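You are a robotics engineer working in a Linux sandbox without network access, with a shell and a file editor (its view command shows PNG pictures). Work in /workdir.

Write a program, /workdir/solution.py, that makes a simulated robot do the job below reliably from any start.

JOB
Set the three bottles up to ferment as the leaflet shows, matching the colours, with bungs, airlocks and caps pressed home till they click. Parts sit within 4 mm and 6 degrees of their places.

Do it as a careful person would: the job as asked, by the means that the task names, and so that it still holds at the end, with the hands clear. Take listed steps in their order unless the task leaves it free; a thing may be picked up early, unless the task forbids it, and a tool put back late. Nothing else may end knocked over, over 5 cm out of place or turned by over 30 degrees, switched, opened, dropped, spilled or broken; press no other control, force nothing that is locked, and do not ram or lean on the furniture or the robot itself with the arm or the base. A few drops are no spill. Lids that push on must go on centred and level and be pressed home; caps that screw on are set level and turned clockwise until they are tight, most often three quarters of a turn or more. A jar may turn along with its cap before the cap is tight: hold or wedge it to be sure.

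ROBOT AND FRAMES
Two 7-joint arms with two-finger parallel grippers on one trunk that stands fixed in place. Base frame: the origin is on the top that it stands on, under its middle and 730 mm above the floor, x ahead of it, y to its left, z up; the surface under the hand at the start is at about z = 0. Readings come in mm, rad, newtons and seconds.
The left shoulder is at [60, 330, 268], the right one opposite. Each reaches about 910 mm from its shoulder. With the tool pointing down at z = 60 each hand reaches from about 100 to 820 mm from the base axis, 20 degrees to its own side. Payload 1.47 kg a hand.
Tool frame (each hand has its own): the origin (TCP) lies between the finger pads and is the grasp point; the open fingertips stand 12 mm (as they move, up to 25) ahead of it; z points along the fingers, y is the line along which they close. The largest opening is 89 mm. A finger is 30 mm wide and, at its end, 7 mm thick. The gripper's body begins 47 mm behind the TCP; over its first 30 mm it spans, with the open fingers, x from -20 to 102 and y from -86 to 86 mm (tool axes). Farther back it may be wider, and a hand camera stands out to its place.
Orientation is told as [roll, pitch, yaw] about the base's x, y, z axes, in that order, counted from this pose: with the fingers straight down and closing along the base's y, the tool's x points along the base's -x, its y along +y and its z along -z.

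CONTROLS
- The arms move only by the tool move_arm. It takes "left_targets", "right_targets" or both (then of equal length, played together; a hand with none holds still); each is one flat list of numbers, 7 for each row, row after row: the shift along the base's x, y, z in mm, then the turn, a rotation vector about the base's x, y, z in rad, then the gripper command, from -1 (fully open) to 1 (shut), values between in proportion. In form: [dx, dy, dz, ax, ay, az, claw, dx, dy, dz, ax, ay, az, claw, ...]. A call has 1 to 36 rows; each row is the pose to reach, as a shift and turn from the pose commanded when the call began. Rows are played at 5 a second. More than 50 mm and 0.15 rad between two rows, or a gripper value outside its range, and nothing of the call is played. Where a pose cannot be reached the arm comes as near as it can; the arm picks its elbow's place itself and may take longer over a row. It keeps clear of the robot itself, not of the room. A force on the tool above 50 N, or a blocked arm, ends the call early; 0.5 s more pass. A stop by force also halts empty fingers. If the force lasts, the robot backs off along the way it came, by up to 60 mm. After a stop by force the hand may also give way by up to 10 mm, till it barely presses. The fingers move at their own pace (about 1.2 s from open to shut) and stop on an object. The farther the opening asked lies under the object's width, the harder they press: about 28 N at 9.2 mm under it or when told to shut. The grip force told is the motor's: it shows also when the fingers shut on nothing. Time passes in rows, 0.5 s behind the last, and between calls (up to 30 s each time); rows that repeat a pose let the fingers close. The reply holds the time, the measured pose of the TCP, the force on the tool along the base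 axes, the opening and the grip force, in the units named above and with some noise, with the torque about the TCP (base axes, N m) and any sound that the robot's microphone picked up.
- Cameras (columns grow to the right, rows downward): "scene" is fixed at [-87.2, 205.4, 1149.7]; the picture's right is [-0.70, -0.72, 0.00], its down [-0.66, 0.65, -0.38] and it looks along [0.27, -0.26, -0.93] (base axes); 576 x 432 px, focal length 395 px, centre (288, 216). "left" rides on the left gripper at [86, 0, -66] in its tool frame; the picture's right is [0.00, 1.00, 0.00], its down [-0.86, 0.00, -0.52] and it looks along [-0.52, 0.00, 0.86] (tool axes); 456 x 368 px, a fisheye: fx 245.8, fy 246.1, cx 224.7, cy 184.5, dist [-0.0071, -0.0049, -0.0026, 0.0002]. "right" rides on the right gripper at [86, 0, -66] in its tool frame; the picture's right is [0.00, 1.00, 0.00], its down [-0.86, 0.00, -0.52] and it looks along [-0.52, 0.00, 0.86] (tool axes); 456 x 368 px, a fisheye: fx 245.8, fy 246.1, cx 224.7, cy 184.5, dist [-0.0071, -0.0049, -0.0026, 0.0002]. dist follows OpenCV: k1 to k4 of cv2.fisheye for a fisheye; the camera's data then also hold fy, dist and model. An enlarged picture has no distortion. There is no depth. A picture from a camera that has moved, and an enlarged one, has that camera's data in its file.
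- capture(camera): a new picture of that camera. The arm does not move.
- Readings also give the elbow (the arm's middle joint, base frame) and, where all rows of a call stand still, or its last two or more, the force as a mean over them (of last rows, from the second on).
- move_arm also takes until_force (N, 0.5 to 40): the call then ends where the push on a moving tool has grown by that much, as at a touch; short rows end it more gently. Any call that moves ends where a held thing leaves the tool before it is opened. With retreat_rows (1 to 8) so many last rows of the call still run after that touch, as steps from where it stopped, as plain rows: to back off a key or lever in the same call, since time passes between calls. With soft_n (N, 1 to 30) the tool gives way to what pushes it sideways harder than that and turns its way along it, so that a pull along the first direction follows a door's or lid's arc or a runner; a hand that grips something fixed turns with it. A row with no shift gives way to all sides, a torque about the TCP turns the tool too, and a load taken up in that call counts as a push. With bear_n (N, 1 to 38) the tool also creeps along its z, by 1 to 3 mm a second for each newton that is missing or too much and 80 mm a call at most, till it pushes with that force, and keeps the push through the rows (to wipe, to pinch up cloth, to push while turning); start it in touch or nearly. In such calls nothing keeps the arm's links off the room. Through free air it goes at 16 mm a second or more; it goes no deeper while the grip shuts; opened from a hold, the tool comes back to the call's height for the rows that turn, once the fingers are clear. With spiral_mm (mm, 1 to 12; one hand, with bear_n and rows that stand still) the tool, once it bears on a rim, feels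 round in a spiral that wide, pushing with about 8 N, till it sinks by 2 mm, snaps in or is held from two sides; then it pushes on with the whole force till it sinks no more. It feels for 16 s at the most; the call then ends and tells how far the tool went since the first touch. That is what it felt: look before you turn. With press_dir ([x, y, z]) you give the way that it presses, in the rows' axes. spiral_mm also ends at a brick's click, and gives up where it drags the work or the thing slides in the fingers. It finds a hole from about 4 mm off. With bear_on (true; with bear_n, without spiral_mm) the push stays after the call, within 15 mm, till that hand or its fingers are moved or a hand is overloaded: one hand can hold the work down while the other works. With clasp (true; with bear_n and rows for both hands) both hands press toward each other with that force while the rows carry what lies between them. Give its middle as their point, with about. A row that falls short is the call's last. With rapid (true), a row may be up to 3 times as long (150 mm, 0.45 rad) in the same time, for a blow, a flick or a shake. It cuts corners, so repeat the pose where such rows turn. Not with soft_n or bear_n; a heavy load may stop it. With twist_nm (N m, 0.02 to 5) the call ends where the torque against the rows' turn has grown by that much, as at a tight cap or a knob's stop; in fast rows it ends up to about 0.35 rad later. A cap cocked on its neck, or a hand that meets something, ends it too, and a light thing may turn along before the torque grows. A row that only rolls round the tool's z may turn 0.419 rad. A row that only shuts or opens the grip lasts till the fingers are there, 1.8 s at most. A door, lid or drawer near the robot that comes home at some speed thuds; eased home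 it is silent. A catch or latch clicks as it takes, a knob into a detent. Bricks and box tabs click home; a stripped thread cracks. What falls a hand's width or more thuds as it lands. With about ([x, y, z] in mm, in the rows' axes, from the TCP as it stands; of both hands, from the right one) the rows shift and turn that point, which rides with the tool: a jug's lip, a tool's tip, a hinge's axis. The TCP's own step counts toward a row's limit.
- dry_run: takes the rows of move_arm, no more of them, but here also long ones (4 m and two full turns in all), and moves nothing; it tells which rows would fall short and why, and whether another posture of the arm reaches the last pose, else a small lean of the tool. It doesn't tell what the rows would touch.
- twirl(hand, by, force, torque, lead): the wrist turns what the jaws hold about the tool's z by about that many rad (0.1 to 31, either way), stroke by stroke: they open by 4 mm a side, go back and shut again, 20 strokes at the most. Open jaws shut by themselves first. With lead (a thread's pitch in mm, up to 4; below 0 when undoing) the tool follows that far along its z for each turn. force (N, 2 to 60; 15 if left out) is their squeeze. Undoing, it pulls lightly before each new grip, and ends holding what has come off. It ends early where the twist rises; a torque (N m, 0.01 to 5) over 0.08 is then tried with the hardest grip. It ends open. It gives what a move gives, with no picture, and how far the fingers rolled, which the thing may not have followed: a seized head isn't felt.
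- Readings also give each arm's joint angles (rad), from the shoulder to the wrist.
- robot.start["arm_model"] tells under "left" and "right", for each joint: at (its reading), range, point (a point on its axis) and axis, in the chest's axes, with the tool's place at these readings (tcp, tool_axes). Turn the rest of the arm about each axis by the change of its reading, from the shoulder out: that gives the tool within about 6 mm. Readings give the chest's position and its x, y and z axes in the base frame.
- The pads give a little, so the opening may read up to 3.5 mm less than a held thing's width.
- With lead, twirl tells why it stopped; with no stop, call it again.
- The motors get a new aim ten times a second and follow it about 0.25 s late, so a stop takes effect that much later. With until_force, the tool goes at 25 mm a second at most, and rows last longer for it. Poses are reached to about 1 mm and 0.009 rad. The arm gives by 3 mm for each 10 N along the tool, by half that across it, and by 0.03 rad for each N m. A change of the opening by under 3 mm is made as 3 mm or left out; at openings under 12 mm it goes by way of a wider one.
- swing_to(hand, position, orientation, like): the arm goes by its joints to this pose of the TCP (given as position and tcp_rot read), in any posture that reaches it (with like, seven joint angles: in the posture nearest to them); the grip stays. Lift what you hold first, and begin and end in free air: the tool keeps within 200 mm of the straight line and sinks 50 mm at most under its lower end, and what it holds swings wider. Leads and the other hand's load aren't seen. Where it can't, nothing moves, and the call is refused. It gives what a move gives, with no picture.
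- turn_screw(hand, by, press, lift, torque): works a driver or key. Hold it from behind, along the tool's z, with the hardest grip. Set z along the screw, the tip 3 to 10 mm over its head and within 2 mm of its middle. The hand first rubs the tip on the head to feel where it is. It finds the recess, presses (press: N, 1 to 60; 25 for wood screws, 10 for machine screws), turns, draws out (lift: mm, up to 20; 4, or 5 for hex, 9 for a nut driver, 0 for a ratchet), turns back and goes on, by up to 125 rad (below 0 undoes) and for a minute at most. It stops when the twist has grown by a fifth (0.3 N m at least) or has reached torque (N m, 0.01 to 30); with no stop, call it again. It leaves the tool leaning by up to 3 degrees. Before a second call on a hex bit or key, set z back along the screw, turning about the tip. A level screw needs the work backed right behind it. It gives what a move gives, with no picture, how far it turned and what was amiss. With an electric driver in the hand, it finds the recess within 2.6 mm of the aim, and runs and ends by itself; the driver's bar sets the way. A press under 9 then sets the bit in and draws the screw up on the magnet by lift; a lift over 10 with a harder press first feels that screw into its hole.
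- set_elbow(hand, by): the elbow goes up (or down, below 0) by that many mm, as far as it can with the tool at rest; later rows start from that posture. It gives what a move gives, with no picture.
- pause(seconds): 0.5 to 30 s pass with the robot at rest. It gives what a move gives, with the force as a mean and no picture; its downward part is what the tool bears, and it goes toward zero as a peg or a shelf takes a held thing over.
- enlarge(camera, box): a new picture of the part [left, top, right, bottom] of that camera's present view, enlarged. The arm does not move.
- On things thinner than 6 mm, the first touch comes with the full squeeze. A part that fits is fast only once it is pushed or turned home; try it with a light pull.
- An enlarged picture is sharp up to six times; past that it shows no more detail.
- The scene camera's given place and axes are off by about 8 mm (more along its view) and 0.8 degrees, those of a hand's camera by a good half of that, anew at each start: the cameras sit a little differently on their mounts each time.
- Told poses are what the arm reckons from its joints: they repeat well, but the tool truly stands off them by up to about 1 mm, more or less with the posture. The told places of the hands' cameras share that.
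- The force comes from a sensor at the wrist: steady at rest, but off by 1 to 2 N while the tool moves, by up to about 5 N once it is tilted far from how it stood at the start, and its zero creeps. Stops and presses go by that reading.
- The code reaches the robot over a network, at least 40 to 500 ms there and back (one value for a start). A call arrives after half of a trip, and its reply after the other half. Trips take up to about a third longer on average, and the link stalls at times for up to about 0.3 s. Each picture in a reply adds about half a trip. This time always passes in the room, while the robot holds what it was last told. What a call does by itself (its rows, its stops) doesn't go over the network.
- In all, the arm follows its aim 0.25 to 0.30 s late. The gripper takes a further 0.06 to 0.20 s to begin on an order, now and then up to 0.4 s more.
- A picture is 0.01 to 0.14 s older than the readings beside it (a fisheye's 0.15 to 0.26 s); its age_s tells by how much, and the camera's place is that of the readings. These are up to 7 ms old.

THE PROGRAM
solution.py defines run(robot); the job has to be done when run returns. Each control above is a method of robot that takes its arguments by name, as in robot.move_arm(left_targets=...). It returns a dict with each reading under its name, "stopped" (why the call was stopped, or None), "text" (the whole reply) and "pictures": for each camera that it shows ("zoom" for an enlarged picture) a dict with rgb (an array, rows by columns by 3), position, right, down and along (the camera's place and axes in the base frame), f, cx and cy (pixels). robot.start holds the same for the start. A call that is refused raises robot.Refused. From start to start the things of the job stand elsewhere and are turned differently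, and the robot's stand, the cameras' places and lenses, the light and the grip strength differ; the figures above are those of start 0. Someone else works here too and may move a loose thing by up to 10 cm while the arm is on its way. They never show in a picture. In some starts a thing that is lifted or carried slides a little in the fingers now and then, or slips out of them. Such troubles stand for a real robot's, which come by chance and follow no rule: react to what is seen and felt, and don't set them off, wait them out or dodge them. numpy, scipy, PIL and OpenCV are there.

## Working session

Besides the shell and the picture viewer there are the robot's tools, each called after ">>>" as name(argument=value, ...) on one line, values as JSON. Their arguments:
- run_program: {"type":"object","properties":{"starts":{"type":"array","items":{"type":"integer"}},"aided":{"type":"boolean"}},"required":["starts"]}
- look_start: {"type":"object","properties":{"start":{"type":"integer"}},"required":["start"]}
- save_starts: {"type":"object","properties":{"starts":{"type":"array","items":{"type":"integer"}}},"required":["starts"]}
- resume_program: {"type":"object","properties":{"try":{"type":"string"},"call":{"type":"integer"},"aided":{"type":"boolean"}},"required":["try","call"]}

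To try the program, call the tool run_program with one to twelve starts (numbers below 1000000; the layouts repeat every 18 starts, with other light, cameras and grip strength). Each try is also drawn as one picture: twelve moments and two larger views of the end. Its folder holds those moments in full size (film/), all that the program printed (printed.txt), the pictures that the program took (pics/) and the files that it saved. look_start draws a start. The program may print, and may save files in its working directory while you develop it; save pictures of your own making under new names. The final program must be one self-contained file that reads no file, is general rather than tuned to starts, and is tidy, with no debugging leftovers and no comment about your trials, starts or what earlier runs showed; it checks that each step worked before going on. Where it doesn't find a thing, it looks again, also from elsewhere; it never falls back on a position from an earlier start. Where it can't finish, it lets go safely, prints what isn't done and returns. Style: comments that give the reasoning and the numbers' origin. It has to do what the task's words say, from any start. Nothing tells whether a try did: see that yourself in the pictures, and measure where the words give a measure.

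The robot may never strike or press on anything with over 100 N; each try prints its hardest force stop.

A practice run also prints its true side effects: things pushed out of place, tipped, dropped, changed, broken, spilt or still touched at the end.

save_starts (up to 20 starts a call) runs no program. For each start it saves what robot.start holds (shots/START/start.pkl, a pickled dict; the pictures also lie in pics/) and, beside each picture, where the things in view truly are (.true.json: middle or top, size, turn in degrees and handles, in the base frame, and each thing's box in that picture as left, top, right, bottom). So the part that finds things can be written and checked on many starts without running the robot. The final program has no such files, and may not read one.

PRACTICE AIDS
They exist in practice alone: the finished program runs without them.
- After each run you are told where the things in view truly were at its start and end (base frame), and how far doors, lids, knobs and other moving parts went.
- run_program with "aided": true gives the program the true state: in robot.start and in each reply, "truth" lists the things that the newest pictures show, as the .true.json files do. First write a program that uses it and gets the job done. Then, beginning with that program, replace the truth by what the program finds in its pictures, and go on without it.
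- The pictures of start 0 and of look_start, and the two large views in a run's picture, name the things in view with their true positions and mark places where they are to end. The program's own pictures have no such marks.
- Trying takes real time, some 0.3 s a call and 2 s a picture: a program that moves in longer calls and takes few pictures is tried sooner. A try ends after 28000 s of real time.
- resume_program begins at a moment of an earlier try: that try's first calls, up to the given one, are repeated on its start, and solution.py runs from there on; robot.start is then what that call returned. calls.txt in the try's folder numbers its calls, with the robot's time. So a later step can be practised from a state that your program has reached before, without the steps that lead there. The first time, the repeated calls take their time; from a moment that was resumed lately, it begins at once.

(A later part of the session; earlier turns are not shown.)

View /workdir/v/slip455.png

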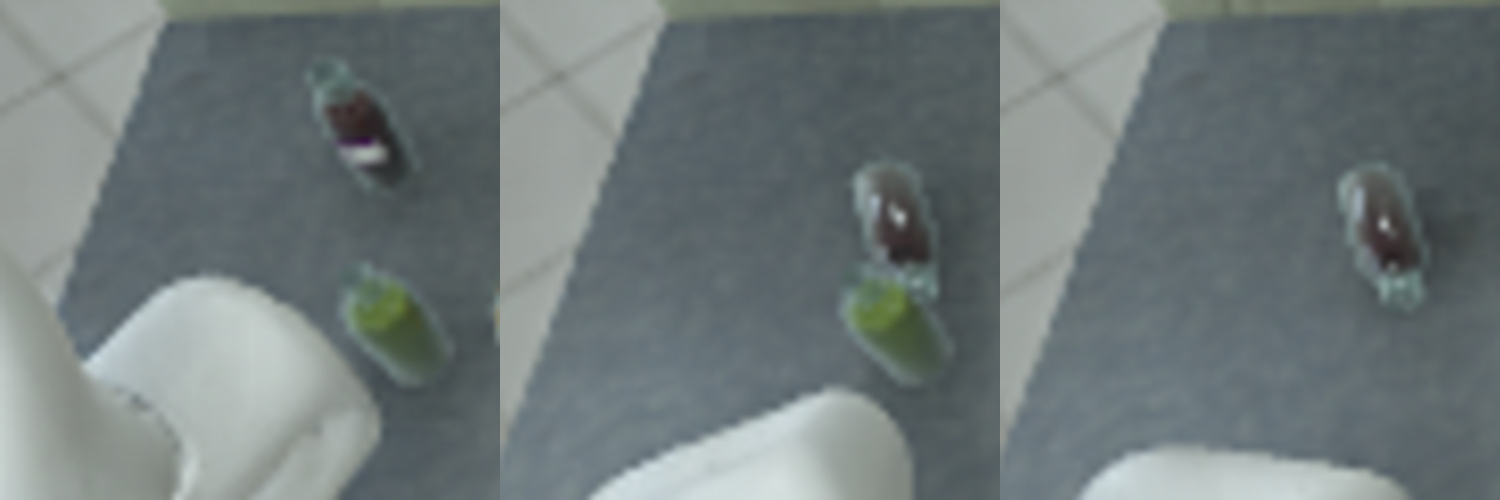

